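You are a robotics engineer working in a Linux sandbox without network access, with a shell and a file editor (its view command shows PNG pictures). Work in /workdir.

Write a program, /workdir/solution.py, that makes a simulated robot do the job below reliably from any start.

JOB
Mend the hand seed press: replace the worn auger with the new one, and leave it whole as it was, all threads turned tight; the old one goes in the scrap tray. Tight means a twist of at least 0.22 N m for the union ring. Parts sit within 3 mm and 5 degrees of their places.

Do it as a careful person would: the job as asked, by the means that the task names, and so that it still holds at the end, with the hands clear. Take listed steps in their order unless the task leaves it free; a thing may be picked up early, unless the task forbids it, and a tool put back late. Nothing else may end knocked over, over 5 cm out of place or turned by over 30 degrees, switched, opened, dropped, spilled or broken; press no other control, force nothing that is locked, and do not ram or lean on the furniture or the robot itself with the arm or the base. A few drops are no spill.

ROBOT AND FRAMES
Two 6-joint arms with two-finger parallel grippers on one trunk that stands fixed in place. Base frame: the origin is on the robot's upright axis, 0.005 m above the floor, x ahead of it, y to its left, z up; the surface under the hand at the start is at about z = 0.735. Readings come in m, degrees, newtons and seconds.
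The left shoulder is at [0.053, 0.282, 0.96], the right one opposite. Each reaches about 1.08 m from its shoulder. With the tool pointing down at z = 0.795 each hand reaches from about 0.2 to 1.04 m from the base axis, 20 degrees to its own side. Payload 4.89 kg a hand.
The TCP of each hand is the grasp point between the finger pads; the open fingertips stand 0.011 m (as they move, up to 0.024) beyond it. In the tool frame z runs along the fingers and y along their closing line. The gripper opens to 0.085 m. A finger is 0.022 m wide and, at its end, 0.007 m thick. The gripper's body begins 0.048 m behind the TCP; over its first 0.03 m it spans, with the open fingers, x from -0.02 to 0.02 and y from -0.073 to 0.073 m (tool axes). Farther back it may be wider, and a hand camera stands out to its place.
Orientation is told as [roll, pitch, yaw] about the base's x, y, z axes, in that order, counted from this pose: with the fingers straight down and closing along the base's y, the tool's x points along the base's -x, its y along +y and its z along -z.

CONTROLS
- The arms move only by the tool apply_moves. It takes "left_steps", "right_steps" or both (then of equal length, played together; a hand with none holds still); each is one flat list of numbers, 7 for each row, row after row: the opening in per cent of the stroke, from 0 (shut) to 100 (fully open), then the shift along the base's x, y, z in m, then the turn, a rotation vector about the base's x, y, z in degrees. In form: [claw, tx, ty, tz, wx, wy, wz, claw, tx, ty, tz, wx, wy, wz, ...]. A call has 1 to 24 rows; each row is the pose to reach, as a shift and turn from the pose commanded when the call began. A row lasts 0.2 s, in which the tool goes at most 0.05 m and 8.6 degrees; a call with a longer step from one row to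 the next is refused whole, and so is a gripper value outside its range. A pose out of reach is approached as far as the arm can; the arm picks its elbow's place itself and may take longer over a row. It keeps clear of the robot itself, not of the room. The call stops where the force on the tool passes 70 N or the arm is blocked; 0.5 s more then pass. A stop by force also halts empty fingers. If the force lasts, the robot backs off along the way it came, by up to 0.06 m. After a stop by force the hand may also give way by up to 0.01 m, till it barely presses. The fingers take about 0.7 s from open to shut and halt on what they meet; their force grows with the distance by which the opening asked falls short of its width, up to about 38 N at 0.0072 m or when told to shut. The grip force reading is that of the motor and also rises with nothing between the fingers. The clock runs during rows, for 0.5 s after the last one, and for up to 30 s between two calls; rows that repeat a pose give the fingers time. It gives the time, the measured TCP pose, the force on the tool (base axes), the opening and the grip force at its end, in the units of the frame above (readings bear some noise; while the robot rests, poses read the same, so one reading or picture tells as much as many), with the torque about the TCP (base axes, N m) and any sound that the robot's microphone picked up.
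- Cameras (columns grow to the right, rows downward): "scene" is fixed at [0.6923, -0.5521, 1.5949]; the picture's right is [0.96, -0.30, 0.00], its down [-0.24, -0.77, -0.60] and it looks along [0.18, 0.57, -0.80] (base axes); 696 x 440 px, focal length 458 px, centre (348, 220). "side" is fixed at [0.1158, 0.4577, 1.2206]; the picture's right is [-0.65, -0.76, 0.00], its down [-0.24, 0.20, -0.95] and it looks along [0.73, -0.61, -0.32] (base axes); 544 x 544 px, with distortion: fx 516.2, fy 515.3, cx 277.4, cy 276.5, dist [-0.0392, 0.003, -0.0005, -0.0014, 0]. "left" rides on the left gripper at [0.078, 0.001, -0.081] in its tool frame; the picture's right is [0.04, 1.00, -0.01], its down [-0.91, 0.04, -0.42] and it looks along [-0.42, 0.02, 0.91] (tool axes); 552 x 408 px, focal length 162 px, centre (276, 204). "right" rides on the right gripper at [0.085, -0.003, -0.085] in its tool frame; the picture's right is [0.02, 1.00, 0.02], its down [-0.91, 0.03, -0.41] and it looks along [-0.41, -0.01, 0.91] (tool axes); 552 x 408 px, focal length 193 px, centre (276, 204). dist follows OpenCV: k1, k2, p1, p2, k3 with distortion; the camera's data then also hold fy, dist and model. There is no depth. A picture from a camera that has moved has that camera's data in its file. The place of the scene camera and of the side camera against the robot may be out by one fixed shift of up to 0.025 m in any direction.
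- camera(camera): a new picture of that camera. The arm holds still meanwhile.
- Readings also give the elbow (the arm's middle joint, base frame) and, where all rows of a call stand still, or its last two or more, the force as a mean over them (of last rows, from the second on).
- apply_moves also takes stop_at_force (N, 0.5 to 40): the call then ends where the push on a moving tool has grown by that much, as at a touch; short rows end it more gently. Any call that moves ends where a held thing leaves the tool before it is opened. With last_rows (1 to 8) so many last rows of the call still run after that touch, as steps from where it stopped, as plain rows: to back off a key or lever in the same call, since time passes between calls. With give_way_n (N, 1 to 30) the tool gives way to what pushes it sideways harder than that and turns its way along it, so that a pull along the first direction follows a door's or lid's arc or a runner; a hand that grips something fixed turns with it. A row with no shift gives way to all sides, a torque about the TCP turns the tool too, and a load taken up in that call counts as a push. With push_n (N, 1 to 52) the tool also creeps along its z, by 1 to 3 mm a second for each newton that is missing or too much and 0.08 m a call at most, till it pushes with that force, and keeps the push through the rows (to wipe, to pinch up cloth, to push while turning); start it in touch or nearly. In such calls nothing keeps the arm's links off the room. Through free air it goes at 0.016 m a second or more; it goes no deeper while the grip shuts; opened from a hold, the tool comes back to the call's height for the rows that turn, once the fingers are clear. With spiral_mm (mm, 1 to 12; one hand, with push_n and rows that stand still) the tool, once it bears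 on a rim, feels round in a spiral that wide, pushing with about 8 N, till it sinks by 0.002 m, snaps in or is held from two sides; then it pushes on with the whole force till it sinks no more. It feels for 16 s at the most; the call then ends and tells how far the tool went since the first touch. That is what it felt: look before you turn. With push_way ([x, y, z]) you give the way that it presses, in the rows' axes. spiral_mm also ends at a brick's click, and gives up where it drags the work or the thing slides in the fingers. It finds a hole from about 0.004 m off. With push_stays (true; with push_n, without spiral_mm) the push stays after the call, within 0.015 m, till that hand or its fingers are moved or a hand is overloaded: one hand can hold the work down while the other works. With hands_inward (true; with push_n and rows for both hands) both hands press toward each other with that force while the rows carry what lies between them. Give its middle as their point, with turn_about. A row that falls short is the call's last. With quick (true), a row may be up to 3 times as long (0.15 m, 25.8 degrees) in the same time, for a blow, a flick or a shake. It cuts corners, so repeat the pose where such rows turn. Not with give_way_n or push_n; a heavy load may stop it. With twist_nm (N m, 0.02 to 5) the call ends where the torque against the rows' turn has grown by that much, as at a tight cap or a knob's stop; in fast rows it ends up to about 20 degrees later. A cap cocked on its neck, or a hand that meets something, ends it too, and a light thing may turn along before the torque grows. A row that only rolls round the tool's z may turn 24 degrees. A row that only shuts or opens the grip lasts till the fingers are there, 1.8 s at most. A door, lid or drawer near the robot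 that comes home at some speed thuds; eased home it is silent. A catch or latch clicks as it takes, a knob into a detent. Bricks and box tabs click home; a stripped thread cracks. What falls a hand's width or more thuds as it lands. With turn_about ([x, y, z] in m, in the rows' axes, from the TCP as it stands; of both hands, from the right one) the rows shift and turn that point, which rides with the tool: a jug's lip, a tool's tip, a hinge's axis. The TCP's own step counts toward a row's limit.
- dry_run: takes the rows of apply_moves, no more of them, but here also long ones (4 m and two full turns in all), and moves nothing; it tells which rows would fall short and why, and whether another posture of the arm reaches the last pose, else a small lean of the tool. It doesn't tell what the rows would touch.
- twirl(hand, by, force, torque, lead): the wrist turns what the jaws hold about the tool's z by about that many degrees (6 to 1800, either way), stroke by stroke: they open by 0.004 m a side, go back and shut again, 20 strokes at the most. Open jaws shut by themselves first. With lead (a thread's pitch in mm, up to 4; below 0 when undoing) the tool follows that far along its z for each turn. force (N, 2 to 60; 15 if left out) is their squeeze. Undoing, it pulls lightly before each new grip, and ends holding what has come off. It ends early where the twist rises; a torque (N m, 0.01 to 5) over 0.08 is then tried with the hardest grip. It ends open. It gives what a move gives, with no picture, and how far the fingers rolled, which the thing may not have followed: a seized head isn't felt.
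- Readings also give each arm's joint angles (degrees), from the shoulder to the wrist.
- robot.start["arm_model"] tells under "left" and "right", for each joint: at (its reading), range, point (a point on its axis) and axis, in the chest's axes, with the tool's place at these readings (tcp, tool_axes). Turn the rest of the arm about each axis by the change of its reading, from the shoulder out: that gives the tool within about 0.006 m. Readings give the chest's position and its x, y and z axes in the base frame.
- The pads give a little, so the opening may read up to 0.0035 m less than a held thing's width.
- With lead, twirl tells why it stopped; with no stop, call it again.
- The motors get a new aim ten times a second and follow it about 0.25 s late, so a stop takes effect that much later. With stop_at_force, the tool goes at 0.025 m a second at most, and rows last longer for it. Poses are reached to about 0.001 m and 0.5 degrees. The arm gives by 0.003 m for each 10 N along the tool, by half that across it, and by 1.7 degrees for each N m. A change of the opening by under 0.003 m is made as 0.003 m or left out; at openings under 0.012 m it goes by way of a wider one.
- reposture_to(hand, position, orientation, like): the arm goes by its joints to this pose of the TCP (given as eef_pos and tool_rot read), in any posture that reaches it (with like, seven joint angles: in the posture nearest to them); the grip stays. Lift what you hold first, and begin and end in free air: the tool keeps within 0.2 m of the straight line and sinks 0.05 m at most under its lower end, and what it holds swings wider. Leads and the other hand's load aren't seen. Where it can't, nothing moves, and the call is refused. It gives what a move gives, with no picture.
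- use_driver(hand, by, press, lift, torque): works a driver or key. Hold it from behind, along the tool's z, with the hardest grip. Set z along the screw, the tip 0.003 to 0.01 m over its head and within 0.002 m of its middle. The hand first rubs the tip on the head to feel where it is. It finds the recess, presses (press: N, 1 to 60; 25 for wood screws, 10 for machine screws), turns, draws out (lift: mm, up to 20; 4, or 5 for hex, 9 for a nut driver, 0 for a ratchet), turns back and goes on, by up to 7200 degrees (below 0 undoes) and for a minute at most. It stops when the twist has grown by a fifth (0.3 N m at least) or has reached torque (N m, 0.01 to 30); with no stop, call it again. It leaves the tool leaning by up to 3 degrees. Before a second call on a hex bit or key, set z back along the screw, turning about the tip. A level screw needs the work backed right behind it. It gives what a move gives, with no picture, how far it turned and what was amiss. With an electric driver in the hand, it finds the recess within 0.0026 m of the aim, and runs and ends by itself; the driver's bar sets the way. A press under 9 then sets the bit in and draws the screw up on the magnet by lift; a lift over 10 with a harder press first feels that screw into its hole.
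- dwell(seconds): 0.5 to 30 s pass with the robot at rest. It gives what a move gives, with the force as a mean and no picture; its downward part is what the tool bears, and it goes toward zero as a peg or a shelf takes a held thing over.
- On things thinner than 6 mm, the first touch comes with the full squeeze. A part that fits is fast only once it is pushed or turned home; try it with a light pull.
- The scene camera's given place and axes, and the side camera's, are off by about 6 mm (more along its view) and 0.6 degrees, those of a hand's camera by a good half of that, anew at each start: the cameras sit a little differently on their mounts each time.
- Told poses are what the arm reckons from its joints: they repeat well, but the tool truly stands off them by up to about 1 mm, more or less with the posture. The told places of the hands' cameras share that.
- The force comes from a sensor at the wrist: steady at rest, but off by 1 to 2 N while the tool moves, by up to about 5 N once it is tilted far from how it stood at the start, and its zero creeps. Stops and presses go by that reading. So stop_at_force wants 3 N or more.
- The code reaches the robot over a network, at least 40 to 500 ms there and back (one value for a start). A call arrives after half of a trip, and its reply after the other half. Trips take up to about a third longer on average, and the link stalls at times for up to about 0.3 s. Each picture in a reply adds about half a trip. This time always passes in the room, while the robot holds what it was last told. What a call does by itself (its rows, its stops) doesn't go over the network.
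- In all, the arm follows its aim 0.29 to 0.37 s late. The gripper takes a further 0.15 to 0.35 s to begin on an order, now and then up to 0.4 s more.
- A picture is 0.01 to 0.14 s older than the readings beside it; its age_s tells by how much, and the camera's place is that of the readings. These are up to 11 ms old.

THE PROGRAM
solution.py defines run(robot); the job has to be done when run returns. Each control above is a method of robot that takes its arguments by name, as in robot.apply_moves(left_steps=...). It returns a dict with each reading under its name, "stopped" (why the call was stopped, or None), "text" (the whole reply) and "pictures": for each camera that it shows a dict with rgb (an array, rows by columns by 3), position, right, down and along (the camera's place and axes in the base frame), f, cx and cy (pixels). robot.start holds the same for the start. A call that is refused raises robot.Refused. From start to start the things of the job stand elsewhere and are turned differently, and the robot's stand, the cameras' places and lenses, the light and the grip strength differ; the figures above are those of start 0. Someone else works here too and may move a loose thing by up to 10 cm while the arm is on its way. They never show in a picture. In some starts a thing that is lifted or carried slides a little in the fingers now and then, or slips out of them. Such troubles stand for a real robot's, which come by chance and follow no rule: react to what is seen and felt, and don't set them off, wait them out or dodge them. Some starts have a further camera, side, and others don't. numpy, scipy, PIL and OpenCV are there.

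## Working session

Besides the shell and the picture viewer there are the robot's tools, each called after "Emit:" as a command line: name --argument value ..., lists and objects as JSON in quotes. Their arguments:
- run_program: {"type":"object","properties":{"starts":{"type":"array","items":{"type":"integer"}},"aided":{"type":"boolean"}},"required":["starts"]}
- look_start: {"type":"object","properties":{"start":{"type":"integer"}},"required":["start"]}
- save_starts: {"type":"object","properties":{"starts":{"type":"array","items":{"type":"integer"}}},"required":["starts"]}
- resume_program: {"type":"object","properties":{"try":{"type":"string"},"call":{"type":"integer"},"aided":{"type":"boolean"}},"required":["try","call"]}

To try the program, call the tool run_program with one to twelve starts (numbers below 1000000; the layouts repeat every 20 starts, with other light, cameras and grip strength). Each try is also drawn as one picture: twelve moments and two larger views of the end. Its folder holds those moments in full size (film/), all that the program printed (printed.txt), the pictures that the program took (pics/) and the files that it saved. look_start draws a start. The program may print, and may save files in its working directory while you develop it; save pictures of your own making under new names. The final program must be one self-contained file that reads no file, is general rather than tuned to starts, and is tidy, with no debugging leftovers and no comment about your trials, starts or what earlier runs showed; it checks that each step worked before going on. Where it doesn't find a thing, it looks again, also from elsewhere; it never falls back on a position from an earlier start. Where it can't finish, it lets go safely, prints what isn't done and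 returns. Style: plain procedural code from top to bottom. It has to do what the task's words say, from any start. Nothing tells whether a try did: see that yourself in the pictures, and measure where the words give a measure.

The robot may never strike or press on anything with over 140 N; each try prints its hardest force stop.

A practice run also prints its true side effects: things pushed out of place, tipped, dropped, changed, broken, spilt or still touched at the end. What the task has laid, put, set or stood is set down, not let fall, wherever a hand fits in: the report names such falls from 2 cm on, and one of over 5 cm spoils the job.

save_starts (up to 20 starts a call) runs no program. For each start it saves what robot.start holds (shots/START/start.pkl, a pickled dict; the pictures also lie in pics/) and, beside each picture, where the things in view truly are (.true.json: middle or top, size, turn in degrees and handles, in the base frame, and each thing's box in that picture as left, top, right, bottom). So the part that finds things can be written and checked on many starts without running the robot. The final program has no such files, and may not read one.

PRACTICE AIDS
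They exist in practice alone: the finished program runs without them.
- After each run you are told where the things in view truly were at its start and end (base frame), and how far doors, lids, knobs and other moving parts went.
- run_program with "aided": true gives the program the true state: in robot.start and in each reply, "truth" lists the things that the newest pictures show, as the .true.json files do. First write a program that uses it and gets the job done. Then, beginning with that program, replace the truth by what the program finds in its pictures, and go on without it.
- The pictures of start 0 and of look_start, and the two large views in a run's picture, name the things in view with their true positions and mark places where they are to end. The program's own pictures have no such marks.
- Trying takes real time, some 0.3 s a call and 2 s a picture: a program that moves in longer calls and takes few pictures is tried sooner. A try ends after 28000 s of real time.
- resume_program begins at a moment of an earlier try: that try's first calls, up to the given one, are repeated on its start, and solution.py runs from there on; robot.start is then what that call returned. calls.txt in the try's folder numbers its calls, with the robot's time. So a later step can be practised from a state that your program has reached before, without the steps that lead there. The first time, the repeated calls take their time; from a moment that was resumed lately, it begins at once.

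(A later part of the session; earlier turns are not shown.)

```bash
cd /workdir && cat dev/p2a_view.py dev/p2b_match.py
```

```text
# ---------------------------------------------------------------- pictures

def project(view, points):
    """Pixel (column, row) of each point; far outside the picture if it lies behind the camera."""
    local = (points - view.origin) @ view.axes
    pixels = view.f * local[..., :2] / np.maximum(local[..., 2:], 1e-3) + view.centre
    return np.where(local[..., 2:] > 1e-3, pixels, -1e4).clip(-1e4, 1e4)


def on_level(view, pixels, height):
    """Where the rays of the pixels meet a level plane."""
    flat = (pixels - view.centre) / view.f
    rays = np.concatenate([flat, np.ones_like(flat[..., :1])], axis=-1) @ view.axes.T
    return view.origin + rays * (height - view.origin[2]) / rays[..., 2:]


def sample(image, pixels):
    """The image at a two-dimensional array of pixels, zero outside it."""
    return cv2.remap(image, pixels.astype(np.float32), None, cv2.INTER_LINEAR)


def level_grid(low, high, step, height):
    xs, ys = np.arange(low[0], high[0], step), np.arange(low[1], high[1], step)
    return np.stack(np.broadcast_arrays(xs[:, None], ys[None, :], height), axis=-1)


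def set_mount(view, mount):
    """Correct the view's told camera by a shift and a turn (radians), both in its own axes."""
    view.origin = view.told_origin + view.told_axes @ mount[:3]
    view.axes = view.told_axes @ Rotation.from_rotvec(mount[3:]).as_matrix()


def past_fingers(view, gap):
    """Mask of the pixels that the gripper does not hide."""
    half, tip = gap / 2, 0.025 - 0.012 * (gap / STROKE) ** 2
    solids = [list(product((-0.036, 0.036), (-0.034, 0.034), (-0.09, -0.06)))]
    for side in (1, -1):
        solids.append(list(product((-0.012, 0.012), side * np.array([half, half + 0.01]), (tip - 0.04, tip))))
        solids.append([*product((-0.015, 0.015), side * np.array([half, half + 0.017]), [tip - 0.036]),
                       *product((-0.021, 0.021), side * np.array([half, half + 0.034]), [tip - 0.053]),
                       *product((-0.021, 0.021), side * np.array([half * 0.5, 0.077]), [-0.085])])
    mask = np.ones(view.rgb.shape[:2], np.float32)
    for corners in solids:
        pixels = project(view, view.pose[:3] + np.array(corners) @ axes_of(view.pose).T)
        cv2.fillConvexPoly(mask, cv2.convexHull(pixels.round().astype(np.int32)), 0)
    return cv2.erode(mask, np.ones((5, 5)), borderValue=0)


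def edge_field(shade):
    """Each pixel's edge as a vector at twice the gradient's angle, with the contrast evened out."""
    shade = cv2.GaussianBlur(2 * shade - shade.mean(axis=2, keepdims=True), (0, 0), 0.7)
    down, right = np.gradient(shade, axis=(0, 1))
    field = np.dstack([(right ** 2 - down ** 2).mean(axis=2), (2 * right * down).mean(axis=2)])
    energy = (right ** 2 + down ** 2).mean(axis=2)
    usual = cv2.GaussianBlur(energy, (0, 0), 3) + 9 * np.median(energy)
    return field / np.sqrt(energy * usual + 1e-12)[..., None]


def make_view(job, hand, picture):
    view = SimpleNamespace(
        hand=hand, pose=measured(job, hand), rgb=np.ascontiguousarray(picture["rgb"][..., :3]),
        f=picture["f"], centre=np.array([picture["cx"], picture["cy"]]) - 0.5,
        told_origin=np.array(picture["position"], float), change=None,
        told_axes=np.array([picture["right"], picture["down"], picture["along"]], float).T)
    set_mount(view, job.mount[hand])
    view.clear = past_fingers(view, gap_of(job, hand))
    shade = np.log(view.rgb.astype(np.float32) + 20)
    view.grey, view.edges = shade.mean(axis=2), edge_field(shade) * view.clear[..., None]
    view.tint = cv2.GaussianBlur(shade - 0.8 * view.grey[..., None], (0, 0), 0.7)
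    return view


def mark_changes(job, view):
    """Give the view a map, from 0 to 1, of how unlike all the first pictures of the bench it is."""
    points = on_level(view, np.dstack(np.indices(view.clear.shape)[::-1]), job.bench)
    least = np.full(view.clear.shape, np.inf)
    for first in job.survey:
        pixels = project(first, points)
        both = (sample(first.clear, pixels) * view.clear > 0.99) & (unit(first.origin - points)[..., 2] > 0.45)
        if both.sum() > 1000:
            change = view.tint - sample(first.tint, pixels)
            change = np.linalg.norm(change - np.median(change[both], axis=0), axis=2) * both
            least[both] = np.minimum(least, cv2.GaussianBlur(change, (0, 0), 0.8))[both]
    known = np.isfinite(least)
    view.change = np.zeros_like(view.clear)
    if known.any():
        view.change[known] = least[known] / (least[known] + 3 * np.median(least[known]) + 0.03)


def snap(job, hand):
    return make_view(job, hand, job.robot.camera(camera=hand)["pictures"][hand])


def look_from(job, hand, poses):
    """Views from those of the poses that the hand has room for."""
    views = []
    for pose in np.array(poses, float):
        if room(job, hand, pose, load=job.load[hand])[0] > 0.005:
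            travel(job, hand, pose)
            views.append(snap(job, hand))
    return views


def grain_on_bench(job, view, grid):
    """The view laid flat on the bench with its contrast evened out, and where it is sharp."""
    pixels = project(view, grid)
    grey = np.log(sample(view.rgb, pixels).astype(np.float32).mean(axis=2) + 10)
    detail = cv2.GaussianBlur(grey, (0, 0), 1) - cv2.GaussianBlur(grey, (0, 0), 6)
    detail /= np.sqrt(cv2.GaussianBlur(detail ** 2, (0, 0), 8)) + 0.005
    steep = unit(view.origin - grid)[..., 2] > 0.55
    sharp = cv2.erode(((sample(view.clear, pixels) > 0.9) & steep).astype(np.uint8), np.ones((25, 25)))
    return np.clip(128 + 50 * detail, 0, 255).astype(np.uint8), sharp


def match_grain(job, views):
    """Pixels in each pair of views that show the same spot of the bench."""
    step = 0.0015
    grid = level_grid((0.35, -0.55), (1.1, 0.6), step, job.bench)
    flats = [grain_on_bench(job, view, grid) for view in views]
    matches = []
    for (one, (image, sharp)), (two, (other, other_sharp)) in combinations(zip(views, flats), 2):
        spots = cv2.goodFeaturesToTrack(image, 150, 0.02, 14, mask=sharp & other_sharp, blockSize=15)
        if spots is None:
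            continue
        found = cv2.calcOpticalFlowPyrLK(image, other, spots, None, winSize=(25, 25), maxLevel=2)[0]
        pairs = np.array([(a, b) for a, b in zip(spots[:, 0], found[:, 0]) if cv2.matchTemplate(
            cv2.getRectSubPix(image, (25, 25), a.tolist()), cv2.getRectSubPix(other, (25, 25), b.tolist()),
            cv2.TM_CCOEFF_NORMED)[0, 0] > 0.75 and np.linalg.norm(a - b) < 25])
        if len(pairs) >= 5:
            points = grid[0, 0] + step * np.dstack([pairs[..., 1], pairs[..., 0], 0 * pairs[..., 0]])
            matches.append((one, project(one, points[:, 0]), two, project(two, points[:, 1])))
    return matches


def calibrate(job, views):
    """Find the bench's height and how the hand cameras sit from the grain seen in the views."""
    spread = np.tile([0.003] * 3 + [0.005] * 3, 2)

    def adopt(values):
        job.mount = dict(zip(SIDE, (values[:12] * spread).reshape(2, 6)))
        job.bench = values[12] / 100
        for view in views:
            set_mount(view, job.mount[view.hand])

    def misfit(values, matches):
        adopt(values)
        errors = np.concatenate([on_level(one, first, job.bench) - on_level(two, second, job.bench)
                                 for one, first, two, second in matches])[:, :2] / 0.001
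        errors /= (1 + np.sum(errors ** 2, axis=1, keepdims=True) / 2) ** 0.45
        return np.concatenate([errors.ravel() * np.sqrt(12 * len(views) / len(errors)), values[:12]])

    values = np.append(np.concatenate(list(job.mount.values())) / spread, 100 * job.bench)
    for _ in range(2):
        matches = match_grain(job, views)
        if not matches:
            raise Trouble("the bench cannot be made out")
        values = least_squares(misfit, values, args=(matches,), max_nfev=25).x
        adopt(values)


# ---------------------------------------------------------------- matching outlines

def pieces(start, end, count):
    points = np.linspace(start, end, count + 1)
    return np.stack([points[:-1], points[1:]], axis=1)


def round_outline(flanks, rims):
    """Short edges of a turned part, their ends as (height, radius, quarter turns from the viewer).

    A flank is (height, radius, height, radius); a rim is (height, radius, from, to quarter turns).
    """
    edges = []
    for side in (1, -1):
        edges += [pieces((low, near, side), (high, far, side), 1 + int((high - low) / 0.005))
                  for low, near, high, far in flanks]
        edges += [pieces((height, radius, side * first), (height, radius, side * last),
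                         2 + int(radius * (last - first) / 0.004)) for height, radius, first, last in rims]
    return np.concatenate(edges)


AUGER_OUTLINE = round_outline(
    [(0, 0.0055, 0.012, 0.0055), (0.014, 0.0105, 0.021, 0.0105), (0.023, 0.0085, 0.124, 0.0085),
     (0.126, 0.008, 0.134, 0.004)],
    [(0, 0.0055, 0, 1), (0.014, 0.0105, 0, 1), (0.021, 0.0105, 0, 1.4), (0.134, 0.004, 0, 1)])
BARREL_OUTLINE = round_outline(
    [(-0.0115, 0.0283, 0.009, 0.0283), (0.02, 0.0165, 0.094, 0.0165), (0.097, 0.0065, 0.105, 0.0065)],
    [(-0.0115, 0.0283, 0, 1), (0.0095, 0.028, 0, 1.4), (0.095, 0.016, 1, 2), (0.105, 0.0065, 1, 2)])
CREST_TURN = pieces((-0.3 * FLIGHT_PITCH, 0.0107, -1.2), (0.3 * FLIGHT_PITCH, 0.0107, 1.2), 8)
CRESTS = np.array([np.concatenate([CREST_TURN + [0.113 - FLIGHT_PITCH * (turn + phase), 0, 0] for turn in range(6)])
                   for phase in np.arange(8) / 8])
SQUARE = np.concatenate([pieces(start, end, 9) for start, end in (
    ((-0.42, -0.5), (0.42, -0.5)), ((-0.42, 0.5), (0.42, 0.5)),
    ((-0.5, -0.4), (-0.5, 0.4)), ((0.5, -0.4), (0.5, 0.4)))])


def on_rods(view, feet, axes, scales, marks):
    """Pixels of marks (height, radius, quarter turns from the viewer) on each of many rods."""
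    beside = np.cross(axes, view.origin - feet)
    distance = np.linalg.norm(beside, axis=1, keepdims=True) + 1e-9
    beside = beside / distance
    height, radius, quarters = marks.reshape(-1, 3).T
    height, radius = height * np.reshape(scales, (-1, 1)), radius * np.reshape(scales, (-1, 1))
    angle = quarters * np.pi / 2
    angle = angle - np.sin(angle) * np.minimum(radius / distance, 1)
    local = np.stack(np.broadcast_arrays(height, radius * np.cos(angle), radius * np.sin(angle)), axis=-1)
    frames = np.stack(np.broadcast_arrays(axes, np.cross(beside, axes), beside), axis=1)
    return project(view, feet[:, None] + local @ frames).reshape(len(feet), *marks.shape[:-1], 2)


def on_rectangles(view, centres, height, yaws, sizes):
    """Pixels of the short edges of many level rectangles."""
    sides = np.stack([heading(yaws), heading(yaws + 90)], axis=1) * sizes[:, :, None]
    middles = np.column_stack([centres, np.broadcast_to(height, len(centres))])
    return project(view, middles[:, None, None] + SQUARE @ sides[:, None])


def edge_match(view, ends):
    """How well the view's edges run along each set of short edges, and the share of them in sight."""
    middle, way = ends.mean(axis=2), ends[:, :, 1] - ends[:, :, 0]
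    field = sample(view.ridges, middle)
    right, down = way[..., 0], way[..., 1]
    match = (field[..., 0] * (down ** 2 - right ** 2) - field[..., 1] * 2 * right * down)
    return np.array([(match / (right ** 2 + down ** 2 + 0.3)).mean(axis=1), field[..., 2].mean(axis=1)])


def crest_match(view, feet, axes, scales, hidden):
    """How well the view's edges run along an auger's flight, at whichever spin fits best."""
    ends = on_rods(view, feet, axes, scales, CRESTS[:, CRESTS[0, :, 0, 0] > hidden + 0.006])
    return edge_match(view, np.concatenate(ends))[0].reshape(len(feet), -1).max(axis=1)


def flight_match(view, feet, axes, scales):
    """How clearly each rod shows the stripes of an auger's flight, from 0 to 1."""
    heights = 0.04 + FLIGHT_PITCH * np.arange(24) / 4
    marks = np.array([[(height, 0.008, quarters) for height in heights] for quarters in (-0.35, 0.35)])
    pixels = on_rods(view, feet, axes, scales, marks).reshape(len(feet), -1, 2)
    grey = sample(view.grey, pixels).reshape(len(feet), 2, 6, 4)
    clear = sample(view.clear, pixels).reshape(grey.shape).min(axis=3) > 0.99
    waves = (grey @ np.array([1, 1j, -1, -1j])) * clear
    return abs((waves / (abs(waves) + 0.25)).mean(axis=2)).mean(axis=1)


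def change_match(view, feet, axes, length, width):
    """How much more the view has changed on each rod than round it."""
    along = np.linspace(0.03, 0.97, 14) * length
    within = [(height, width / 4, quarters) for height in along for quarters in (-1, 1)]
    beside = [(height, width / 2 + 0.008, quarters) for height in along[1::2] for quarters in (-1, 1)]
    past = [(height, 0, 0) for height in (-0.014, -0.007, length + 0.007, length + 0.014)]
    within, beside, past = (sample(view.change, on_rods(view, feet, axes, 1, np.array(marks))).mean(axis=1)
                            for marks in (within, beside, past))
    return within - 0.5 * beside - 0.25 * past


def best_match(views, match, guesses, freedom, blurs, distance):
    """Climb from the best guesses through ever sharper edges. Returns the winner and its score.

    match(view, guesses) gives edge_match's pair. freedom is the change in each number of a
    guess that moves its outline by about a metre, or zero where it is fixed. blurs are in
    metres at about this distance from the cameras.
    """
    def score(trials):
        batches = np.array_split(trials, 1 + len(trials) // 3000)
        total, seen = np.hstack([sum(match(view, batch) for view in views) for batch in batches])
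        return total / np.maximum(seen, 0.7 * len(views))

    random = np.random.default_rng(0)
    guesses = np.atleast_2d(np.array(guesses, float))
    for stage, blur in enumerate(blurs):
        for view in views:
            width = max(0.6, blur * view.f / distance)
            ridges = cv2.GaussianBlur(view.edges, (0, 0), width) - cv2.GaussianBlur(view.edges, (0, 0), 3 * width + 2)
            view.ridges = np.dstack([ridges, view.clear])
        guesses = guesses[np.argsort(-score(guesses))[:4 ** (len(blurs) - stage)]]
        for step in blur * np.geomspace(1, 0.35 if stage + 1 < len(blurs) else 0.1, 4 + 3 * stage):
            changes = random.normal(size=(len(guesses), max(16, 200 // len(guesses)), len(freedom)))
            changes[:, 0] = 0
            trials = guesses[:, None] + changes * step * np.array(freedom)
            scores = score(trials.reshape(-1, len(freedom))).reshape(len(guesses), -1)
            guesses = trials[np.arange(len(guesses)), scores.argmax(axis=1)]
    return guesses[scores.max(axis=1).argmax()], scores.max()


def spread_out(*ranges):
    return np.stack(np.meshgrid(*ranges, indexing="ij"), axis=-1).reshape(-1, len(ranges))


def around(point, reach, step):
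    return [middle + np.arange(-reach, reach + step / 2, step) for middle in point[:2]]
```

```bash
cd /workdir && cat dev/p2c_find.py; cat dev/d_log.py dev/d_err.py
```

```text
# ---------------------------------------------------------------- finding things

ANY_POSE = [1, 1, 1, 15, 15, 15]  # best_match's freedom for a rod's middle and axis


def beyond(values, low, high):
    """How far each row of values lies outside the bounds, in units of their width."""
    low, high = np.array(low), np.array(high)
    return (np.maximum(0, np.maximum(low - values, values - high)) / (high - low)).sum(axis=1)


def set_press_top(job, top):
    """Enter the press as an obstacle that is built up to this height at scale 1."""
    foot, spout = job.press, 0.045 * heading(job.press_yaw)
    job.obstacles["press"] = [(foot, foot + 0.055 * job.scale * UP, 0.034),
                              (foot - 0.04 * UP, foot - 0.03 * UP, 0.065),
                              (foot + 0.04 * UP, foot + 0.04 * UP + spout, 0.022),
                              (foot, foot + (top * job.scale - 0.012) * UP, 0.018)]


def find_press(job, views):
    """Fit the press's plate, ring and barrel: place, yaw and scale."""
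    def match(view, guess):
        feet = np.column_stack([guess[:, :2], job.bench + NECK_TOP * guess[:, 3]])
        plate = on_rectangles(view, guess[:, :2], job.bench + 0.005, guess[:, 2], guess[:, 3:] * [0.12, 0.15])
        barrel = on_rods(view, feet, UP, guess[:, 3], BARREL_OUTLINE[::2])
        return (edge_match(view, plate) + edge_match(view, barrel)) / 2

    guesses = spread_out(*around([0.72, 0], 0.33, 0.014), np.arange(-36, 37, 12), [1])
    best, score = best_match(views, match, guesses, [1, 1, 700, 8], [0.007, 0.003, 0.001], 0.4)
    if score < 0.34:
        raise Trouble("the press is not in sight")
    job.press, job.press_yaw, job.scale = np.append(best[:2], job.bench), best[2], best[3]
    job.axis = dict.fromkeys(SIDE, job.press)  # as each hand finds it: the arms differ a little
    set_press_top(job, NECK_TOP + BARREL_LENGTH)


def find_leaflet(job, views):
    """Enter the white card that leans behind the press as an obstacle, if there is one."""
    border = [(side, up, side, 0) for side in (-1, 1) for up in np.arange(0.02, 0.16, 0.02)]
    border = np.array(border + [(along, 0, 0, -1) for along in np.linspace(-0.9, 0.9, 18)])
    for view in views:
        usual, bright = np.percentile(view.rgb[view.clear > 0, 2], [50, 98.5])
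        white = np.clip((view.rgb[..., 2] - usual) / (bright - usual + 1) * 2.5 - 1, 0, 1)
        view.white = np.dstack([white.astype(np.float32), view.clear])

    def on_card(guess, along, up):
        lean = np.radians(guess[:, 4:])
        slope = heading(guess[:, 2]) * np.sin(lean) + UP * np.cos(lean)
        foot = np.column_stack([guess[:, :2], np.full(len(guess), job.bench)])
        return foot[:, None] + along[..., None] * heading(guess[:, 2] + 90)[:, None] + up[..., None] * slope[:, None]

    def match(view, guess):
        contrast, seen = 0, 0
        for width in (0.006, 0.02):
            inside, outside = (sample(view.white, project(view, on_card(
                guess, border[:, 0] * guess[:, 3:4] / 2 + out * border[:, 2], border[:, 1] + out * border[:, 3])))
                for out in (-width, width))
            both = inside[..., 1] * outside[..., 1] / 2
            contrast, seen = contrast + (both * (inside - outside)[..., 0]).mean(axis=1), seen + both.mean(axis=1)
        return np.array([contrast - beyond(guess[:, 3:], [0.37, 5], [0.55, 45]), seen])

    guesses = spread_out(*around(job.press + [0.2, 0, 0], 0.3, 0.025), np.arange(-48, 49, 8), [0.42], [28])
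    best, score = best_match(views, match, guesses, [1, 1, 250, 2, 400], [0.015, 0.006, 0.003], 0.4)
    if score > 0.15:
        rows = [on_card(best[None], best[3] * np.array([-0.5, 0.5]), np.array([up, up]))[0]
                for up in np.arange(0.01, 0.32, 0.03)]
        job.obstacles["leaflet"] = [(start, end, 0.012) for start, end in rows]
        job.leaflet = best


def in_front(job, points):
    """Which of the points lie neither under nor behind the leaflet."""
    if job.leaflet is None:
        return np.ones(len(points), bool)
    offsets, yaw = points[:, :2] - job.leaflet[:2], job.leaflet[2]
    return (offsets @ heading(yaw)[:2] < 0) | (abs(offsets @ heading(yaw + 90)[:2]) > job.leaflet[3] / 2)


def find_tray(job, views):
    """Fit the scrap tray's rim, round its last place if it was seen before. Returns whether it is there."""
    def match(view, guess):
        rim = edge_match(view, on_rectangles(view, guess[:, :2], job.bench + guess[:, 5], guess[:, 2], guess[:, 3:5]))
        rim[0] -= beyond(guess[:, 3:], [0.165, 0.098, 0.028], [0.21, 0.13, 0.038])
        return rim

    middle, reach, size, sizing, enough = job.press, 0.42, [0.186, 0.114, 0.033], [1, 1, 0.5], 0.42
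    if job.tray:
        middle, reach, size, sizing, enough = job.tray.centre, 0.14, job.tray.size, [0, 0, 0], 0.35
    guesses = spread_out(*around(middle, reach, 0.014), np.arange(-180, 0, 10), *np.vstack(size))
    guesses = guesses[in_front(job, guesses) & (np.linalg.norm(guesses[:, :2] - job.press[:2], axis=1) > 0.1)]
    distance = np.mean([view.origin[2] for view in views]) - job.bench
    best, score = best_match(views, match, guesses, [1, 1, 700, *sizing], [0.007, 0.003, 0.0015], distance)
    if score < enough:
        return False
    job.tray = SimpleNamespace(centre=np.append(best[:2], job.bench + 0.004), yaw=best[2], size=best[3:])
    sides = heading(best[2] + np.array([0, 90])) * best[3:5, None] / 2
    corners = job.tray.centre + 0.026 * UP + np.array([[1, 1], [1, -1], [-1, -1], [-1, 1]]) @ sides
    job.obstacles["tray"] = [(corners[index - 1], corners[index], 0.006) for index in range(4)]
    return True


def rod_match(job, part, view, feet, axes, hidden, far):
    """edge_match for the part above the hidden height; an auger's flight counts too."""
    outline = part.outline[part.outline[:, 0, 0] > hidden]
    result = edge_match(view, on_rods(view, feet, axes, job.scale, outline[::2 if far else 1]))
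    if far and part is not job.barrel:
        result[0] += 0.7 * flight_match(view, feet, axes, job.scale)
    elif part is job.new:
        result[0] = 0.5 * result[0] + 0.9 * crest_match(view, feet, axes, job.scale, hidden)
    if view.change is not None:
        result[0] += change_match(view, feet, axes, part.length, part.width)
    return result


def fit_rod(job, part, views, guesses, freedom, blurs, hidden=-1.0, avoid=None):
    """Fit the part, upright or level for choice, from guesses of its middle and axis.

    The views are near ones, or else far ones with a list of points where the part is not.
    Returns the score, the foot and the axis.
    """
    far = avoid is not None

    def match(view, guess):
        axes = unit(guess[:, 3:])
        result = rod_match(job, part, view, guess[:, :3] - axes * part.length / 2, axes, hidden, far)
        result[0] -= 0.008 * np.log1p(4000 * axes[:, 2] ** 2 * (1 - axes[:, 2] ** 2))
        result[0] -= 20 * np.maximum(0, job.bench + 0.45 * part.width - guess[:, 2])
        result[0] -= sum(np.linalg.norm((guess[:, :3] - point) * [1, 1, 0.4], axis=1) < 0.02
                         for point in avoid or [])
        return result

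    best, score = best_match(views, match, guesses, freedom, blurs, 0.35 if far else 0.17)
    return score, best[:3] - unit(best[3:]) * part.length / 2, unit(best[3:])


def stands(part):
    return part.axis[2] > 0.7


def on_press(job, part):
    return stands(part) and np.linalg.norm((part.foot - job.press)[:2]) < 0.025


def in_place(job, part):
    return on_press(job, part) and part.axis[2] > 0.995


def middle_of(part):
    return part.foot + part.axis * part.length / 2


def points_along(part):
    return list(np.linspace(part.foot, part.foot + part.axis * part.length, 7))


def in_tray(job, foot, axis):
    ends = np.array([foot, foot + axis * job.worn.length]) - job.tray.centre
    within = abs(ends @ heading(job.tray.yaw + np.array([0, 90])).T) < job.tray.size[:2] / 2
    return within.all() and ends[:, 2].max() < 0.026


def note_place(job, part, foot, axis):
    part.foot, part.axis = foot, axis
    capsule = foot, foot + axis * part.length, part.girth / 2 + 0.006
    job.obstacles[part.name] = [] if in_place(job, part) else [capsule]


def spot_part(job, part, views, middle, reach, fallen=True, passed=()):
    """Note the likeliest place of the part in views from above, off the points passed. Returns its score.

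    It may stand on the bench or the press; if it may have fallen, it may also lie, or lean in the press's neck.
    """
    avoid = [*passed, *(point for other in (job.new, job.worn, job.barrel)
                        if other is not part and other.name in job.obstacles for point in points_along(other))]

    def open_places(step, *ranges):
        guesses = spread_out(*around(middle, reach, step), *ranges)
        return guesses[in_front(job, guesses)]

    guesses = open_places(0.004, [job.bench + part.stand + part.length / 2], [0], [0], [1])
    guesses = np.vstack([guesses, [*(job.press + (part.seat + part.length / 2) * UP), *UP]])
    fits = [fit_rod(job, part, views, guesses, [1, 1, 0, 0, 0, 0], [0.003, 0.002, 0.001], avoid=avoid)]
    if fallen:
        guesses = open_places(0.011, [job.bench + part.girth / 2 + 0.003], np.arange(0, 360, 360 / 19))
        guesses = np.column_stack([guesses[:, :3], heading(guesses[:, 3])])
        fits.append(fit_rod(job, part, views, guesses, ANY_POSE, [0.004, 0.003, 0.002, 0.001], avoid=avoid))
        rises, slants, yaws = spread_out(np.arange(0, 0.05, 0.005), np.arange(0.1, 0.5, 0.07), np.arange(0, 360, 10)).T
        axes = unit(UP + slants[:, None] * heading(yaws))
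        middles = job.press + NECK_TOP * UP + axes * (part.seat + rises[:, None] + part.length / 2 - NECK_TOP)
        fits.append(fit_rod(job, part, views, np.hstack([middles, axes]), ANY_POSE, [0.002, 0.001], avoid=avoid))
    # Clutter passes for a lying or leaning rod sooner than for a standing one.
    score, foot, axis = fits[np.argmax([fit[0] - handicap for fit, handicap in zip(fits, (0, 0.15, 0.2))])]
    note_place(job, part, foot, axis)
    return score


def colour_fits(job, part, views, foot, axis):
    """Whether the rod there has the part's colour: the worn auger is brown and dull, and none is yellow."""
    marks = spread_out(np.arange(0.06 if axis[2] > 0.7 else 0.015, 0.125, 0.001), [0.008], np.linspace(-0.5, 0.5, 5))
    rust, yellow = [], []
    for view in views:
        shade = np.log(sample(view.rgb, on_rods(view, foot[None], axis, job.scale, marks))[0] + 5.0)
        gloss = np.percentile(shade.mean(axis=1), 95) - np.median(view.grey[view.clear > 0])
        rust.append(np.median(shade @ [1, 0, -1]) - gloss / 2)
        yellow.append(np.median(shade @ [-1, 2, -1]))
    return np.mean(yellow) < 0.55 and (np.mean(rust) > 0.75 if part is job.worn else np.mean(rust) < 0.85)


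def refine_part(job, part, views, reach):
    """Fit the part closely to near views. Returns whether they show it."""
    middle = middle_of(part)
    if stands(part):
        guesses = spread_out(*around(middle, reach, 0.003), *np.vstack([middle[2], *part.axis]))
        hidden = 0.015 if part is job.barrel else 0.06 if in_place(job, part) else 0.04
        score, foot, axis = fit_rod(job, part, views, guesses, [1, 1, 0, 5, 5, 0], [0.002, 0.001], hidden)
        weakest = min(rod_match(job, part, view, foot[None], axis[None], hidden, False)[0, 0] for view in views)
        found = score > 0.2 and weakest > 0.13 and (part.lost_at is None or colour_fits(job, part, views, foot, axis))
    else:
        places = spread_out(*around(middle, reach, 0.004), middle[2] + np.array([-0.005, 0, 0.005]))
        guesses = [[*place, *(way * part.axis)] for place in places for way in (1, -1)]
        score, foot, axis = fit_rod(job, part, views, guesses, ANY_POSE, [0.003, 0.002, 0.001])
        score += np.mean([change_match(view, foot[None], axis, part.length, part.width) for view in views])
        found = score > 0.72 and colour_fits(job, part, views, foot, axis)
    if found:
        note_place(job, part, foot, axis)
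    return found


def check_hold(job, hand, views, either_way=False):
    """Measure in the hand's own views how far the load has slid or swung, and if asked which way round it is."""
    load, part = job.load[hand], job.load[hand].part
    height, angle, depth = load.hold
    expected = np.array([[height, angle, depth, 0], [part.length - height, angle + 180, depth, 0]])
    ends = part.outline[abs(part.outline[:, 0, 0] * job.scale / part.length - 0.5) > 0.335]

    def match(view, guess):
        feet, axes = held_rod(*guess[:, :3].T)
        feet[:, 1] = guess[:, 3]
        feet, axes = view.pose[:3] + feet @ axes_of(view.pose).T, axes @ axes_of(view.pose).T
        result = 0.65 * rod_match(job, part, view, feet, axes, -1, False)
        result += 0.35 * edge_match(view, on_rods(view, feet, axes, job.scale, ends))
        flipped = (guess[:, 1] > angle + 90).astype(int)
        change = (guess - expected[flipped]) / [0.008, 1.5, 0.001, 0.002]
        result[0] -= np.log1p(change ** 2) @ [0.008, 0.012, 0.02, 0.012] + 0.015 * flipped
        return result

    pushed_up, swing = 0.018 if load.tries == 1 else 0.07, 90 if either_way else 45
    guesses = np.vstack([spread_out(np.arange(max(low - pushed_up, 0), part.length + 0.015, 0.003),
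                                    middle + np.arange(-swing, swing + 1, 3), [depth], [0])
                         for low, middle in expected[:1 + either_way, :2]])
    best, score = best_match(views, match, guesses, [1, 700, 0.7, 0.5], [0.002, 0.0012, 0.0007], 0.13)
    if score < 0.12:
        raise Trouble(f"the {part.name} cannot be made out in the fingers")
    best[1] = wrap(best[1])
    load.hold = np.where(abs(best[:3] - load.hold) > [0.003, 2.5, 0.004], best[:3], load.hold)


def read_slots(job, view):
    """Of the barrel on the press: how far it stands too high, and the bearing of one of its twelve slots."""
    heights = (SLOT_HEIGHT + np.arange(-0.027, 0.04, 0.0005)) * job.scale
    facing, angles = bearing(view.origin - job.press), np.arange(-72, 73)
    wall = job.press + heights[:, None, None] * UP + heading(facing + angles) * job.barrel.width / 2
    pattern = np.exp(1j * np.outer(np.radians(facing + angles), [12, 24])) * (abs(angles) < 62)[:, None]
    shifts = spread_out([-0.003, 0, 0.003], np.arange(-0.003, 0.003, 0.0001)) @ heading([facing, facing + 90])
    greys = [sample(view.grey, project(view, wall + shift)) for shift in shifts]
    fits = [cv2.morphologyEx(grey, cv2.MORPH_BLACKHAT, np.ones((1, 19))) @ pattern for grey in greys]
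    waves = max(fits, key=lambda fit: abs(fit.sum(axis=0)).sum())[:, 0]
    slotted = np.clip(300 * (waves / waves.sum()).real - 1.5, 1e-9, 1)
    return np.average(heights, weights=slotted) - SLOT_HEIGHT * job.scale, np.degrees(np.angle(waves.sum())) / 12


def ring_rise(job, view):
    """How far the union ring stands above its place in a closed press."""
    outline, home = BARREL_OUTLINE[BARREL_OUTLINE[:, 0, 0] < 0.01], job.press + job.barrel.seat * UP

    def match(view, feet):
        result = edge_match(view, on_rods(view, feet, UP, job.scale, outline))
        result[0] -= 20 * np.linalg.norm((feet - home)[:, :2], axis=1)
        return result

    guesses = home + np.outer(np.arange(-0.003, 0.014, 0.001), UP)
    return best_match([view], match, guesses, [0.5, 0.5, 1], [0.0015, 0.0007], 0.17)[0][2] - home[2]

# ---- dev only
import pickle, sys, traceback
np.set_printoptions(precision=4,suppress=True,linewidth=200)
DEV=SimpleNamespace(T={},n=0,job=None,last={},calls=0,save=True)
def dev_note(r):
    job=DEV.job
    for t in (r.get('truth') or []):
        o=DEV.T.get(t['name']);DEV.T[t['name']]=t
        k='centre' if 'centre' in t else 'top'
        held=[h for h in SIDE if job and job.load[h] and job.load[h].part.name in t['name']]
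        if held:
            h=held[0];job.reading.update(r);p=measured(job,h);v=np.round(axes_of(p).T@(np.array(t['centre'])-p[:3])*1000,1)
            l=DEV.last.get(t['name'])
            if l is None or np.linalg.norm(v-l)>2.6: print('   INHAND','first' if l is None else 'CHANGED',r['time'],t['name'],v,'tilt',t['tilt'],'yaw',t['yaw'],'tool',p,'gap',r[h+'_finger_gap']);DEV.last[t['name']]=v
        else:
            DEV.last.pop(t['name'],None)
            if o and np.linalg.norm(np.array(o[k])-t[k])>.008 and not(t['name']=='union ring' and any(job.load[h] and job.load[h].part.name=='barrel' for h in SIDE)): print('   MOVED',r['time'],t['name'],o[k],t[k],o.get('yaw'),t.get('yaw'),t.get('tilt'))
    return r
class Spy:
    def __init__(s,robot): s.r=robot;s.Refused=robot.Refused;s.start=dev_note(robot.start)
    def __getattr__(s,name):
        def f(**kw):
            r0=getattr(s.r,name)(**kw);DEV.calls+=1;r={**DEV.job.reading,**r0}
            extra=[l[:150] for l in r['text'].split('\n') if (not l.startswith(('left_','right_','chest','time','taken','truth','left joints','right joints'))) and name!='camera']
            if name=='apply_moves':
                h='left' if 'left_steps' in kw else 'right'
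                fr=[x.name for x in traceback.extract_stack()[:-2] if x.name not in('<module>','run','real_run','move','g','<genexpr>','_run_code','_run_module_as_main')][-3:]
                print(DEV.calls,r['time'],h[0],'/'.join(fr),r[h+'_eef_pos'],r[h+'_tool_rot'],'F',r[h+'_ft_force'],'M',r[h+'_wrist_torque'],'g',r[h+'_finger_gap'],r[h+'_finger_force'],*[e.replace('the force on the tool changed by as much as was asked; the commanded pose now lies on the row\'s line, as far along as','TOUCH') for e in extra])
            elif extra: print(DEV.calls,name,extra)
            dev_note(r)
            if name=='camera' and DEV.save:
                DEV.n+=1;c=kw['camera'];tag=[x.name for x in traceback.extract_stack() if x.name not in('f','g','snap','look_from')][-1]
                pickle.dump((r['pictures'][c],{**{k:v for k,v in r.items() if k not in('pictures','arm_model','text','truth')},'T':dict(DEV.T),'call':DEV.calls,'job':{k:v for k,v in vars(DEV.job).items() if k not in('robot','reading','survey','done')}}),open(f'x{DEV.n:03d}_{tag}_{c}.pkl','wb'))
                print(DEV.calls,r['time'],'PIC',DEV.n,tag,c)
            return r0
        return f
real_run=run;real_new_job=new_job
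def new_job(robot):
    DEV.job=real_new_job(robot);return DEV.job
def run(robot):
    out=sys.stdout;sys.stdout=open('log.txt','w',buffering=1)
    try: real_run(Spy(robot))
    except Exception: traceback.print_exc(file=sys.stdout)
    finally:
        sys.stdout=out
        L=open('log.txt').read().split('\n')
        print('\n'.join([l[:100] for l in L if l and not l[0].isdigit() and not l.startswith(('#','   INHAND first','   MOVED'))][-8:]))

# ---- dev: compare perception with truth
def _wrap(name,after):
    f=globals()[name]
    def g(*a,**k):
        DEV.scores=[]
        try: r=f(*a,**k)
        except Trouble: print('#',name,'FAILED',np.round(DEV.scores,2));raise
        try: msg=after(r,*a,**k)
        except Exception as e: msg=(repr(e),)
        print('#',name,np.round(DEV.scores,2),*msg);return r
    globals()[name]=g
_bm=best_match
def best_match(*a,**k):
    r=_bm(*a,**k);DEV.scores.append(r[1]);return r
def mm(v): return np.round(np.asarray(v)*1000,1)
def TT(part): return DEV.T['press barrel' if part.name=='barrel' else part.name]
def _part(r,job,part,*a,**k): return part.name,r if isinstance(r,(bool,np.bool_)) else '',mm(middle_of(part)-TT(part)['centre']),'tilt %.1f/%s'%(np.degrees(np.arccos(part.axis[2])),TT(part)['tilt'])
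def _hold(r,job,hand,views,**k):
    l=job.load[hand];f,u=held_rod(*l.hold);p=measured(job,hand);e=p[:3]+axes_of(p)@(f+u*l.part.length/2)-(TT(l.part)['centre'] if DEV.T else 0)
    return l.part.name,'hold',np.round((l.hold-l.part.hold)*[1000,1,1000],1),'err',mm([e@heading(p[3]),e@heading(p[3]+90),e[2]]),DEV.T and TT(l.part)['tilt']
_wrap('find_press',lambda r,job,v:(mm(job.press[:2]-DEV.T['union ring']['centre'][:2]),'s %.3f'%(job.scale-DEV.T['new auger']['size'][2]/.134),'z',mm(job.bench+.004-DEV.T['scrap']['top'][2])))
_wrap('find_leaflet',lambda r,job,v:(job.leaflet,))
_wrap('find_tray',lambda r,job,*a:(r,)+((mm(job.tray.centre-DEV.T['scrap']['top']),round(job.tray.yaw-DEV.T['scrap']['yaw'],1)) if r else ()))
_wrap('spot_part',_part);_wrap('refine_part',_part);_wrap('check_hold',_hold)
_wrap('read_slots',lambda r,*a:(mm(r[0]),round(r[1],1),round((r[1]-DEV.T['press barrel']['yaw'])%30-15,1),DEV.T['press barrel']['yaw']-DEV.__dict__.setdefault('yaw0',DEV.T['press barrel']['yaw'])))
_wrap('reach_round_lying',lambda r,job,hand,part,p:(r,hold_at(measured(job,hand),part)))
_wrap('plan_grip',lambda r,job,hand,part:(hand,r))
_wrap('ring_rise',lambda r,*a:(mm(r),))
_wrap('lower_onto_press',lambda r,job,hand,*a:(r,mm(foot_height(job,hand)-job.load[hand].part.seat)))
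_wrap('wind_up_ring',lambda r,job,*a:(r,round(job.undone)))
_wrap('free_sweep',lambda r,job,hand,f:(hand,np.round(r)))
```

```bash
cd /workdir && grep -n "robot's body\|out of reach\|Trouble\|posture" runs/029_start0/log.txt | cut -c1-420 | head -20; cat dev/ed.py; cat dev/lg.sh; cat dev/mk.sh
```

```text
114:Trouble: the barrel is stuck
151:Trouble: the barrel is stuck
197:Trouble: the barrel slipped out of the fingers
337:Trouble: the barrel needs another grip to be stood on the press
377:308 680.5 r refit_barrel/lower_onto_press/play [0.7605, 0.056, 0.8823] [0.2, -65.2, -45.3] F [0.5, 1.1, -2.2] M [0.1, -0.02, -0.12] g 0.0344 37.7 right hand out of reach, approached as far as the arm can: row 2 (row 2: the arm would meet the robot's body; short by 0.0 m and 0.0 degrees) the right tool went since the first touch: [-0.0037, -0.0016, -0.0031] stopped in row 2 (right hand): it sank and bears again, o
397:Trouble: the right arm has no free way
399:319 706.8 r withdraw/feel/play [0.811, 0.038, 0.8474] [28.3, -75.9, -85.1] F [-205.7, -115.3, -89.1] M [-5.07, -8.6, 7.15] g 0.0865 3.2 right hand out of reach, approached as far as the arm can: row 1 (row 1: joint 5 at its end (1 is at the shoulder); short by 0.005 m and 0.0 degrees) stops so far: 7, the hardest at 762 N stopped in row 1 (right hand): the force on the tool passed its limit at 762 N (the readings
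401:320 710.5 r park/travel/play [0.805, 0.033, 0.8501] [70.2, -67.6, -124.4] F [-0.9, -27.4, 36.1] M [-3.53, -2.5, 1.18] g 0.0809 0.1 right hand out of reach, approached as far as the arm can: row 1 (row 1: joint 5 at its end (1 is at the shoulder); short by 0.04 m and 0.0 degrees) stops so far: 8, the hardest at 762 N stopped in row 1 (right hand): the force on the tool passed its limit at 149 N (the readings are f
402:Trouble: the right arm was stopped on its way (stopped in row 1 (right hand): the force on the tool passed its limit at 149 N (the readings are from after the stop); the commanded pose is now the measured one)
404:322 713.3 r withdraw/feel/play [0.8072, 0.0322, 0.8555] [74.0, -62.6, -128.7] F [-14.8, 0.5, 31.2] M [-0.5, 0.23, -0.75] g 0.086 2.2 right hand out of reach, approached as far as the arm can: row 1 (row 1: joint 5 at its end (1 is at the shoulder); short by 0.005 m and 0.0 degrees) stops so far: 10, the hardest at 762 N stopped in row 1 (right hand): the force on the tool passed its limit at 135 N (the readings a
406:323 714.0 r park/travel/play [0.8075, 0.0327, 0.8536] [72.5, -64.2, -127.5] F [-16.6, -14.6, -11.8] M [-1.73, -1.8, 1.01] g 0.086 1.3 right hand out of reach, approached as far as the arm can: row 1 (row 1: joint 5 at its end (1 is at the shoulder); short by 0.04 m and 0.0 degrees) stops so far: 11, the hardest at 762 N stopped in row 1 (right hand): the force on the tool passed its limit at 116 N (the readings a
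407:Trouble: the right arm was stopped on its way (stopped in row 1 (right hand): the force on the tool passed its limit at 116 N (the readings are from after the stop); the commanded pose is now the measured one)
409:325 718.1 r withdraw/feel/play [0.8058, 0.0318, 0.8568] [74.6, -59.9, -128.9] F [-29.1, -42.7, -37.6] M [-6.31, -6.14, 1.74] g 0.0857 0.6 right hand out of reach, approached as far as the arm can: row 1 (row 1: joint 5 at its end (1 is at the shoulder); short by 0.005 m and 0.0 degrees) stops so far: 13, the hardest at 762 N stopped in row 1 (right hand): the force on the tool passed its limit at 118 N (the readi
411:326 719.3 r park/travel/play [0.8056, 0.0317, 0.8574] [75.0, -59.2, -129.4] F [-38.5, -52.1, -53.3] M [-6.92, -7.38, 2.31] g 0.0857 1.4 right hand out of reach, approached as far as the arm can: row 1 (row 1: joint 5 at its end (1 is at the shoulder); short by 0.04 m and 0.0 degrees) stops so far: 14, the hardest at 762 N stopped in row 1 (right hand): the force on the tool passed its limit at 140 N (the readings
412:Trouble: the right arm was stopped on its way (stopped in row 1 (right hand): the force on the tool passed its limit at 140 N (the readings are from after the stop); the commanded pose is now the measured one)
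414:328 722.7 r withdraw/feel/play [0.8046, 0.0313, 0.8589] [75.7, -57.3, -129.8] F [-29.7, -43.3, -36.8] M [-5.55, -6.53, 0.98] g 0.0857 0.7 right hand out of reach, approached as far as the arm can: row 1 (row 1: joint 5 at its end (1 is at the shoulder); short by 0.005 m and 0.0 degrees) stops so far: 16, the hardest at 762 N stopped in row 1 (right hand): the force on the tool passed its limit at 117 N (the readi
416:Trouble: the right arm has no free way
418:330 731.4 r withdraw/feel/play [0.8044, 0.0317, 0.8576] [75.5, -58.4, -130.0] F [12.3, -2.4, 20.5] M [-0.37, 0.63, -1.08] g 0.0843 0.1 right hand out of reach, approached as far as the arm can: row 1 (row 1: joint 5 at its end (1 is at the shoulder); short by 0.006 m and 3.0 degrees) stops so far: 17, the hardest at 762 N stopped in row 1 (right hand): the arm was blocked (hand on something outside); the commande
420:Trouble: the right arm has no free way
422:332 733.8 r withdraw/feel/play [0.8052, 0.0314, 0.8571] [74.7, -59.1, -129.6] F [-6.8, -8.1, -1.2] M [-0.69, -0.72, 0.28] g 0.0851 0.1 right hand out of reach, approached as far as the arm can: row 1 (row 1: joint 5 at its end (1 is at the shoulder); short by 0.005 m and 0.0 degrees) stops so far: 17, the hardest at 762 N stopped in row 1 (right hand): TOUCH t
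def edit(path,*pairs):
    s=open(path).read()
    for a,b in zip(pairs[::2],pairs[1::2]):
        assert s.count(a)==1,(s.count(a),a);s=s.replace(a,b)
    open(path,'w').write(s)
def setfn(path,name,text):
    import re
    s=open(path).read();a=s.index('\ndef '+name+'(')+1
    m=re.search(r'\n\n+(?=def |# -----|[A-Z_]+ = )',s[a:]);b=a+m.start() if m else len(s.rstrip())
    s=s[:a]+text.strip('\n')+s[b:] if text else s[:a].rstrip('\n')+s[b:]
    open(path,'w').write(s)
# lg.sh run_start from_pattern count : compact log
sed -n "/$2/,\$p" /workdir/runs/$1/log.txt | grep -E "^[^0-9]|grip/feel|set_down/feel|stopped|out of reach" | sed -e 's/np.float64//g' -e 's/array//g' -e 's/\([0-9]\.[0-9][0-9][0-9][0-9]\)[0-9]*/\1/g' -e 's/ M \[[^]]*\]//' -e 's/  */ /g' -e 's/stopped in row/row/' -e 's/(\(left\|right\) hand)//' | cut -c1-${4:-170} | head -${3:-30}
#!/bin/sh
cd /workdir/dev; cat "$@" > ../solution.py; python3 -c "import ast;ast.parse(open('/workdir/solution.py').read())"; wc -l ../solution.py
```

```bash
cd /workdir && grep -l "robot's body\|out of reach" runs/*/log.txt | tr '\n' ' '; grep -l dry_run dev/*.py; grep -h -A12 "dry" runs/00*/printed.txt | cut -c1-300 | head -40
```

```text
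runs/012_start10/log.txt runs/013_start25/log.txt runs/016_start8/log.txt runs/017_start8/log.txt runs/018_start4/log.txt runs/020_start1/log.txt runs/020_start18/log.txt runs/020_start5/log.txt runs/022_start1/log.txt runs/029_start0/log.txt runs/029_start16/log.txt 
```

```bash
cd /workdir && sed -n 368,398p runs/029_start0/log.txt | cut -c1-400; for r in 020_start1 020_start18 020_start5 022_start1 029_start16; do echo == $r; grep "robot's body\|out of reach" runs/$r/log.txt | cut -c1-330 | head -3; done
```

```text
300 636.4 r hover_over_press/travel/play [0.7662, 0.0518, 1.0137] [0.0, -63.1, -44.0] F [-0.1, 0.9, -5.9] M [0.08, 0.01, -0.17] g 0.0344 37.8
301 636.4 PIC 66 hover_over_press right
# check_hold [0.25] barrel hold [ 4.5 13.   8. ] err [-8.8  0.3  6.4] 9
302 638.7 r refit_barrel/lower_onto_press/play [0.7657, 0.0523, 0.9898] [0.0, -63.1, -44.0] F [-0.1, 0.2, -5.8] M [0.13, 0.04, -0.11] g 0.0344 37.6
303 643.5 r lower_onto_press/feel/play [0.7662, 0.0517, 0.9378] [0.1, -63.5, -44.1] F [0.6, -0.5, -3.8] M [-0.04, -0.22, -0.07] g 0.0344 38.1 stopped in row 21 (right hand): TOUCH 
304 660.6 r refit_barrel/lower_onto_press/play [0.7682, 0.0563, 0.9314] [-4.2, -63.5, -42.3] F [-1.9, -0.3, -2.5] M [0.07, -0.12, 0.0] g 0.0344 37.7 the right tool went since the first touch: [0.0024, 0.0036, -0.006] stopped in row 2 (right hand): it sank and bears again, or is held from two sides; the commanded pose is now the measured one
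305 662.0 r lower_onto_press/feel/play [0.7679, 0.0563, 0.9293] [-3.9, -63.9, -42.6] F [-2.1, 0.8, -7.4] M [0.02, -0.22, -0.1] g 0.0344 37.7 stopped in row 3 (right hand): TOUCH t
306 668.1 r refit_barrel/lower_onto_press/play [0.7664, 0.0559, 0.9217] [-3.4, -64.5, -42.2] F [-1.2, -0.3, -3.8] M [0.05, -0.12, -0.03] g 0.0339 37.5 the right tool went since the first touch: [-0.0014, -0.0007, -0.0072] stopped in row 2 (right hand): it sank and bears again, or is held from two sides; the commanded pose is now the measured one
307 671.2 r lower_onto_press/feel/play [0.7643, 0.0572, 0.891] [-3.3, -64.4, -42.3] F [-2.8, 1.6, -5.2] M [0.22, 0.13, -0.15] g 0.0339 37.6 stopped in row 12 (right hand): TOUCH 
308 680.5 r refit_barrel/lower_onto_press/play [0.7605, 0.056, 0.8823] [0.2, -65.2, -45.3] F [0.5, 1.1, -2.2] M [0.1, -0.02, -0.12] g 0.0344 37.7 right hand out of reach, approached as far as the arm can: row 2 (row 2: the arm would meet the robot's body; short by 0.0 m and 0.0 degrees) the right tool went since the first touch: [-0.0037, -0.0016, -0.0031] stopped in row 2 (right hand): it sank an
# lower_onto_press [] True 5.8
309 683.5 r square_barrel/set_jaws/play [0.7813, 0.0444, 0.8665] [69.4, -69.8, -120.6] F [100.8, -134.0, -176.5] M [-3.77, -20.26, 6.53] g 0.0484 0.2 stops so far: 1, the hardest at 714 N stopped in row 1 (right hand): the force on the tool passed its limit at 714 N (the readings are from after the stop); the commanded pose is now the m
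   INHAND CHANGED 683.5 press barrel [-10.8   2.   -6.1] tilt 2 yaw 114.0 tool [  0.7813   0.0444   0.8665 -52.4266  18.8577  82.6239] gap 0.0484
   INHAND CHANGED 683.5 press barrel [-6.8 -0.6 -2.6] tilt 3 yaw 136.0 tool [  0.7813   0.0444   0.8665 -52.4266  18.8577  82.6239] gap 0.0484
310 683.5 PIC 67 square_barrel right
# read_slots [] -0.7 1.5 0.5 225.0
311 689.7 r refit_barrel/square_barrel/play [0.7951, 0.0357, 0.8628] [-42.4, -54.6, 2.6] F [2.5, -8.3, -37.3] M [0.12, -3.62, 0.04] g 0.0675 2.3 stops so far: 2, the hardest at 714 N stopped in row 1 (right hand): the force on the tool passed its limit at 285 N (the readings are from after the stop); the commanded pose is now the m
   INHAND CHANGED 689.7 press barrel [  3.   -4.9 -20.3] tilt 3 yaw 119.0 tool [  0.7951   0.0357   0.8628 -34.0608 -22.9925  62.3098] gap 0.0675
312 691.3 r square_barrel/set_jaws/play [0.8005, 0.0347, 0.8673] [-47.4, -63.7, 7.2] F [8.2, -5.5, -2.0] M [0.43, -0.19, 0.72] g 0.0652 0.0 stops so far: 3, the hardest at 714 N stopped in row 1 (right hand): the force on the tool passed its limit at 90 N (the readings are from after the stop); the commanded pose is now the me
   INHAND CHANGED 691.3 press barrel [  6.9  -5.9 -23.2] tilt 3 yaw 120.0 tool [  0.8005   0.0347   0.8673 -37.0725 -19.0349  71.5032] gap 0.0652
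313 692.3 r refit_barrel/square_barrel/play [0.7935, 0.0331, 0.8641] [-46.1, -60.4, 7.0] F [-29.9, -24.7, 0.6] M [1.26, -1.22, 0.69] g 0.0484 26.7 stops so far: 4, the hardest at 714 N stopped in row 2 (right hand): the force on the tool passed its limit at 128 N (the readings are from after the stop); the commanded pose is now the m
   INHAND CHANGED 692.3 press barrel [  2.2  -1.1 -21.6] tilt 3 yaw 120.0 tool [  0.7935   0.0331   0.8641 -35.099  -20.8492  68.5002] gap 0.0484
314 693.5 r square_barrel/set_jaws/play [0.7984, 0.0364, 0.8644] [-46.7, -58.9, 6.9] F [6.2, 11.6, 7.9] M [-0.15, 0.49, -1.18] g 0.068 0.1 stops so far: 4, the hardest at 714 N
   INHAND CHANGED 693.5 press barrel [  5.1  -5.8 -21.9] tilt 3 yaw 118.0 tool [  0.7984   0.0364   0.8644 -35.3598 -22.0811  67.5245] gap 0.068
315 693.5 PIC 68 square_barrel right
# read_slots [] -0.7 14.8 1.8 207.0
316 695.0 r release/set_jaws/play [0.7981, 0.0359, 0.8642] [-48.0, -58.3, 7.6] F [7.2, -34.5, 36.2] M [1.82, 3.52, 2.16] g 0.0683 0.5 stops so far: 4, the hardest at 714 N
317 696.7 r refit_barrel/release/play [0.7989, 0.0384, 0.8577] [-44.1, -57.8, 5.4] F [13.5, 7.4, -15.2] M [-0.02, -1.3, -0.61] g 0.0748 0.1 stops so far: 5, the hardest at 714 N stopped in row 3 (right hand): the force on the tool passed its limit at 148 N (the readings are from after the stop); the commanded pose is now the m
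# free_sweep [] right [0 0]
Trouble: the right arm has no free way
318 703.1 r withdraw/set_jaws/play [0.7931, 0.0325, 0.8478] [66.3, -71.6, -119.7] F [15.1, -21.8, 34.3] M [-2.33, -2.31, 0.6] g 0.0739 0.1 stops so far: 6, the hardest at 714 N stopped in row 1 (right hand): the force on the tool passed its limit at 90 N (the readings are from after the stop); the commanded pose is now the me
== 020_start1
206 488.2 l hover_over_press/travel/play [0.6621, 0.0602, 0.9864] [-140.6, 90.0, 100.3] F [-3.8, -3.3, -0.4] M [-0.11, 0.18, -0.29] g 0.0216 24.3 left hand out of reach, approached as far as the arm can: row 2 (row 2: joint 5 at its end (1 is at the shoulder); short by 0.009 m and 6.0 degrees)
Trouble: the left arm was stopped on its way (out of reach)
210 493.6 l hover_over_press/travel/play [0.6629, 0.0609, 0.9868] [-155.9, 89.9, 85.2] F [-4.0, -3.5, 0.0] M [-0.16, 0.19, -0.31] g 0.0216 24.6 left hand out of reach, approached as far as the arm can: row 2 (row 2: joint 5 at its end (1 is at the shoulder); short by 0.01 m and 6.0 degrees)
== 020_start18
Trouble: the worn auger is out of reach
Trouble: the worn auger is out of reach
== 020_start5
Trouble: the new auger is out of reach
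== 022_start1
Trouble: the new auger is out of reach
Trouble: the new auger is out of reach
Trouble: the new auger is out of reach
== 029_start16
Trouble: the barrel is out of reach
Trouble: the barrel is out of reach
Trouble: the barrel is out of reach
```

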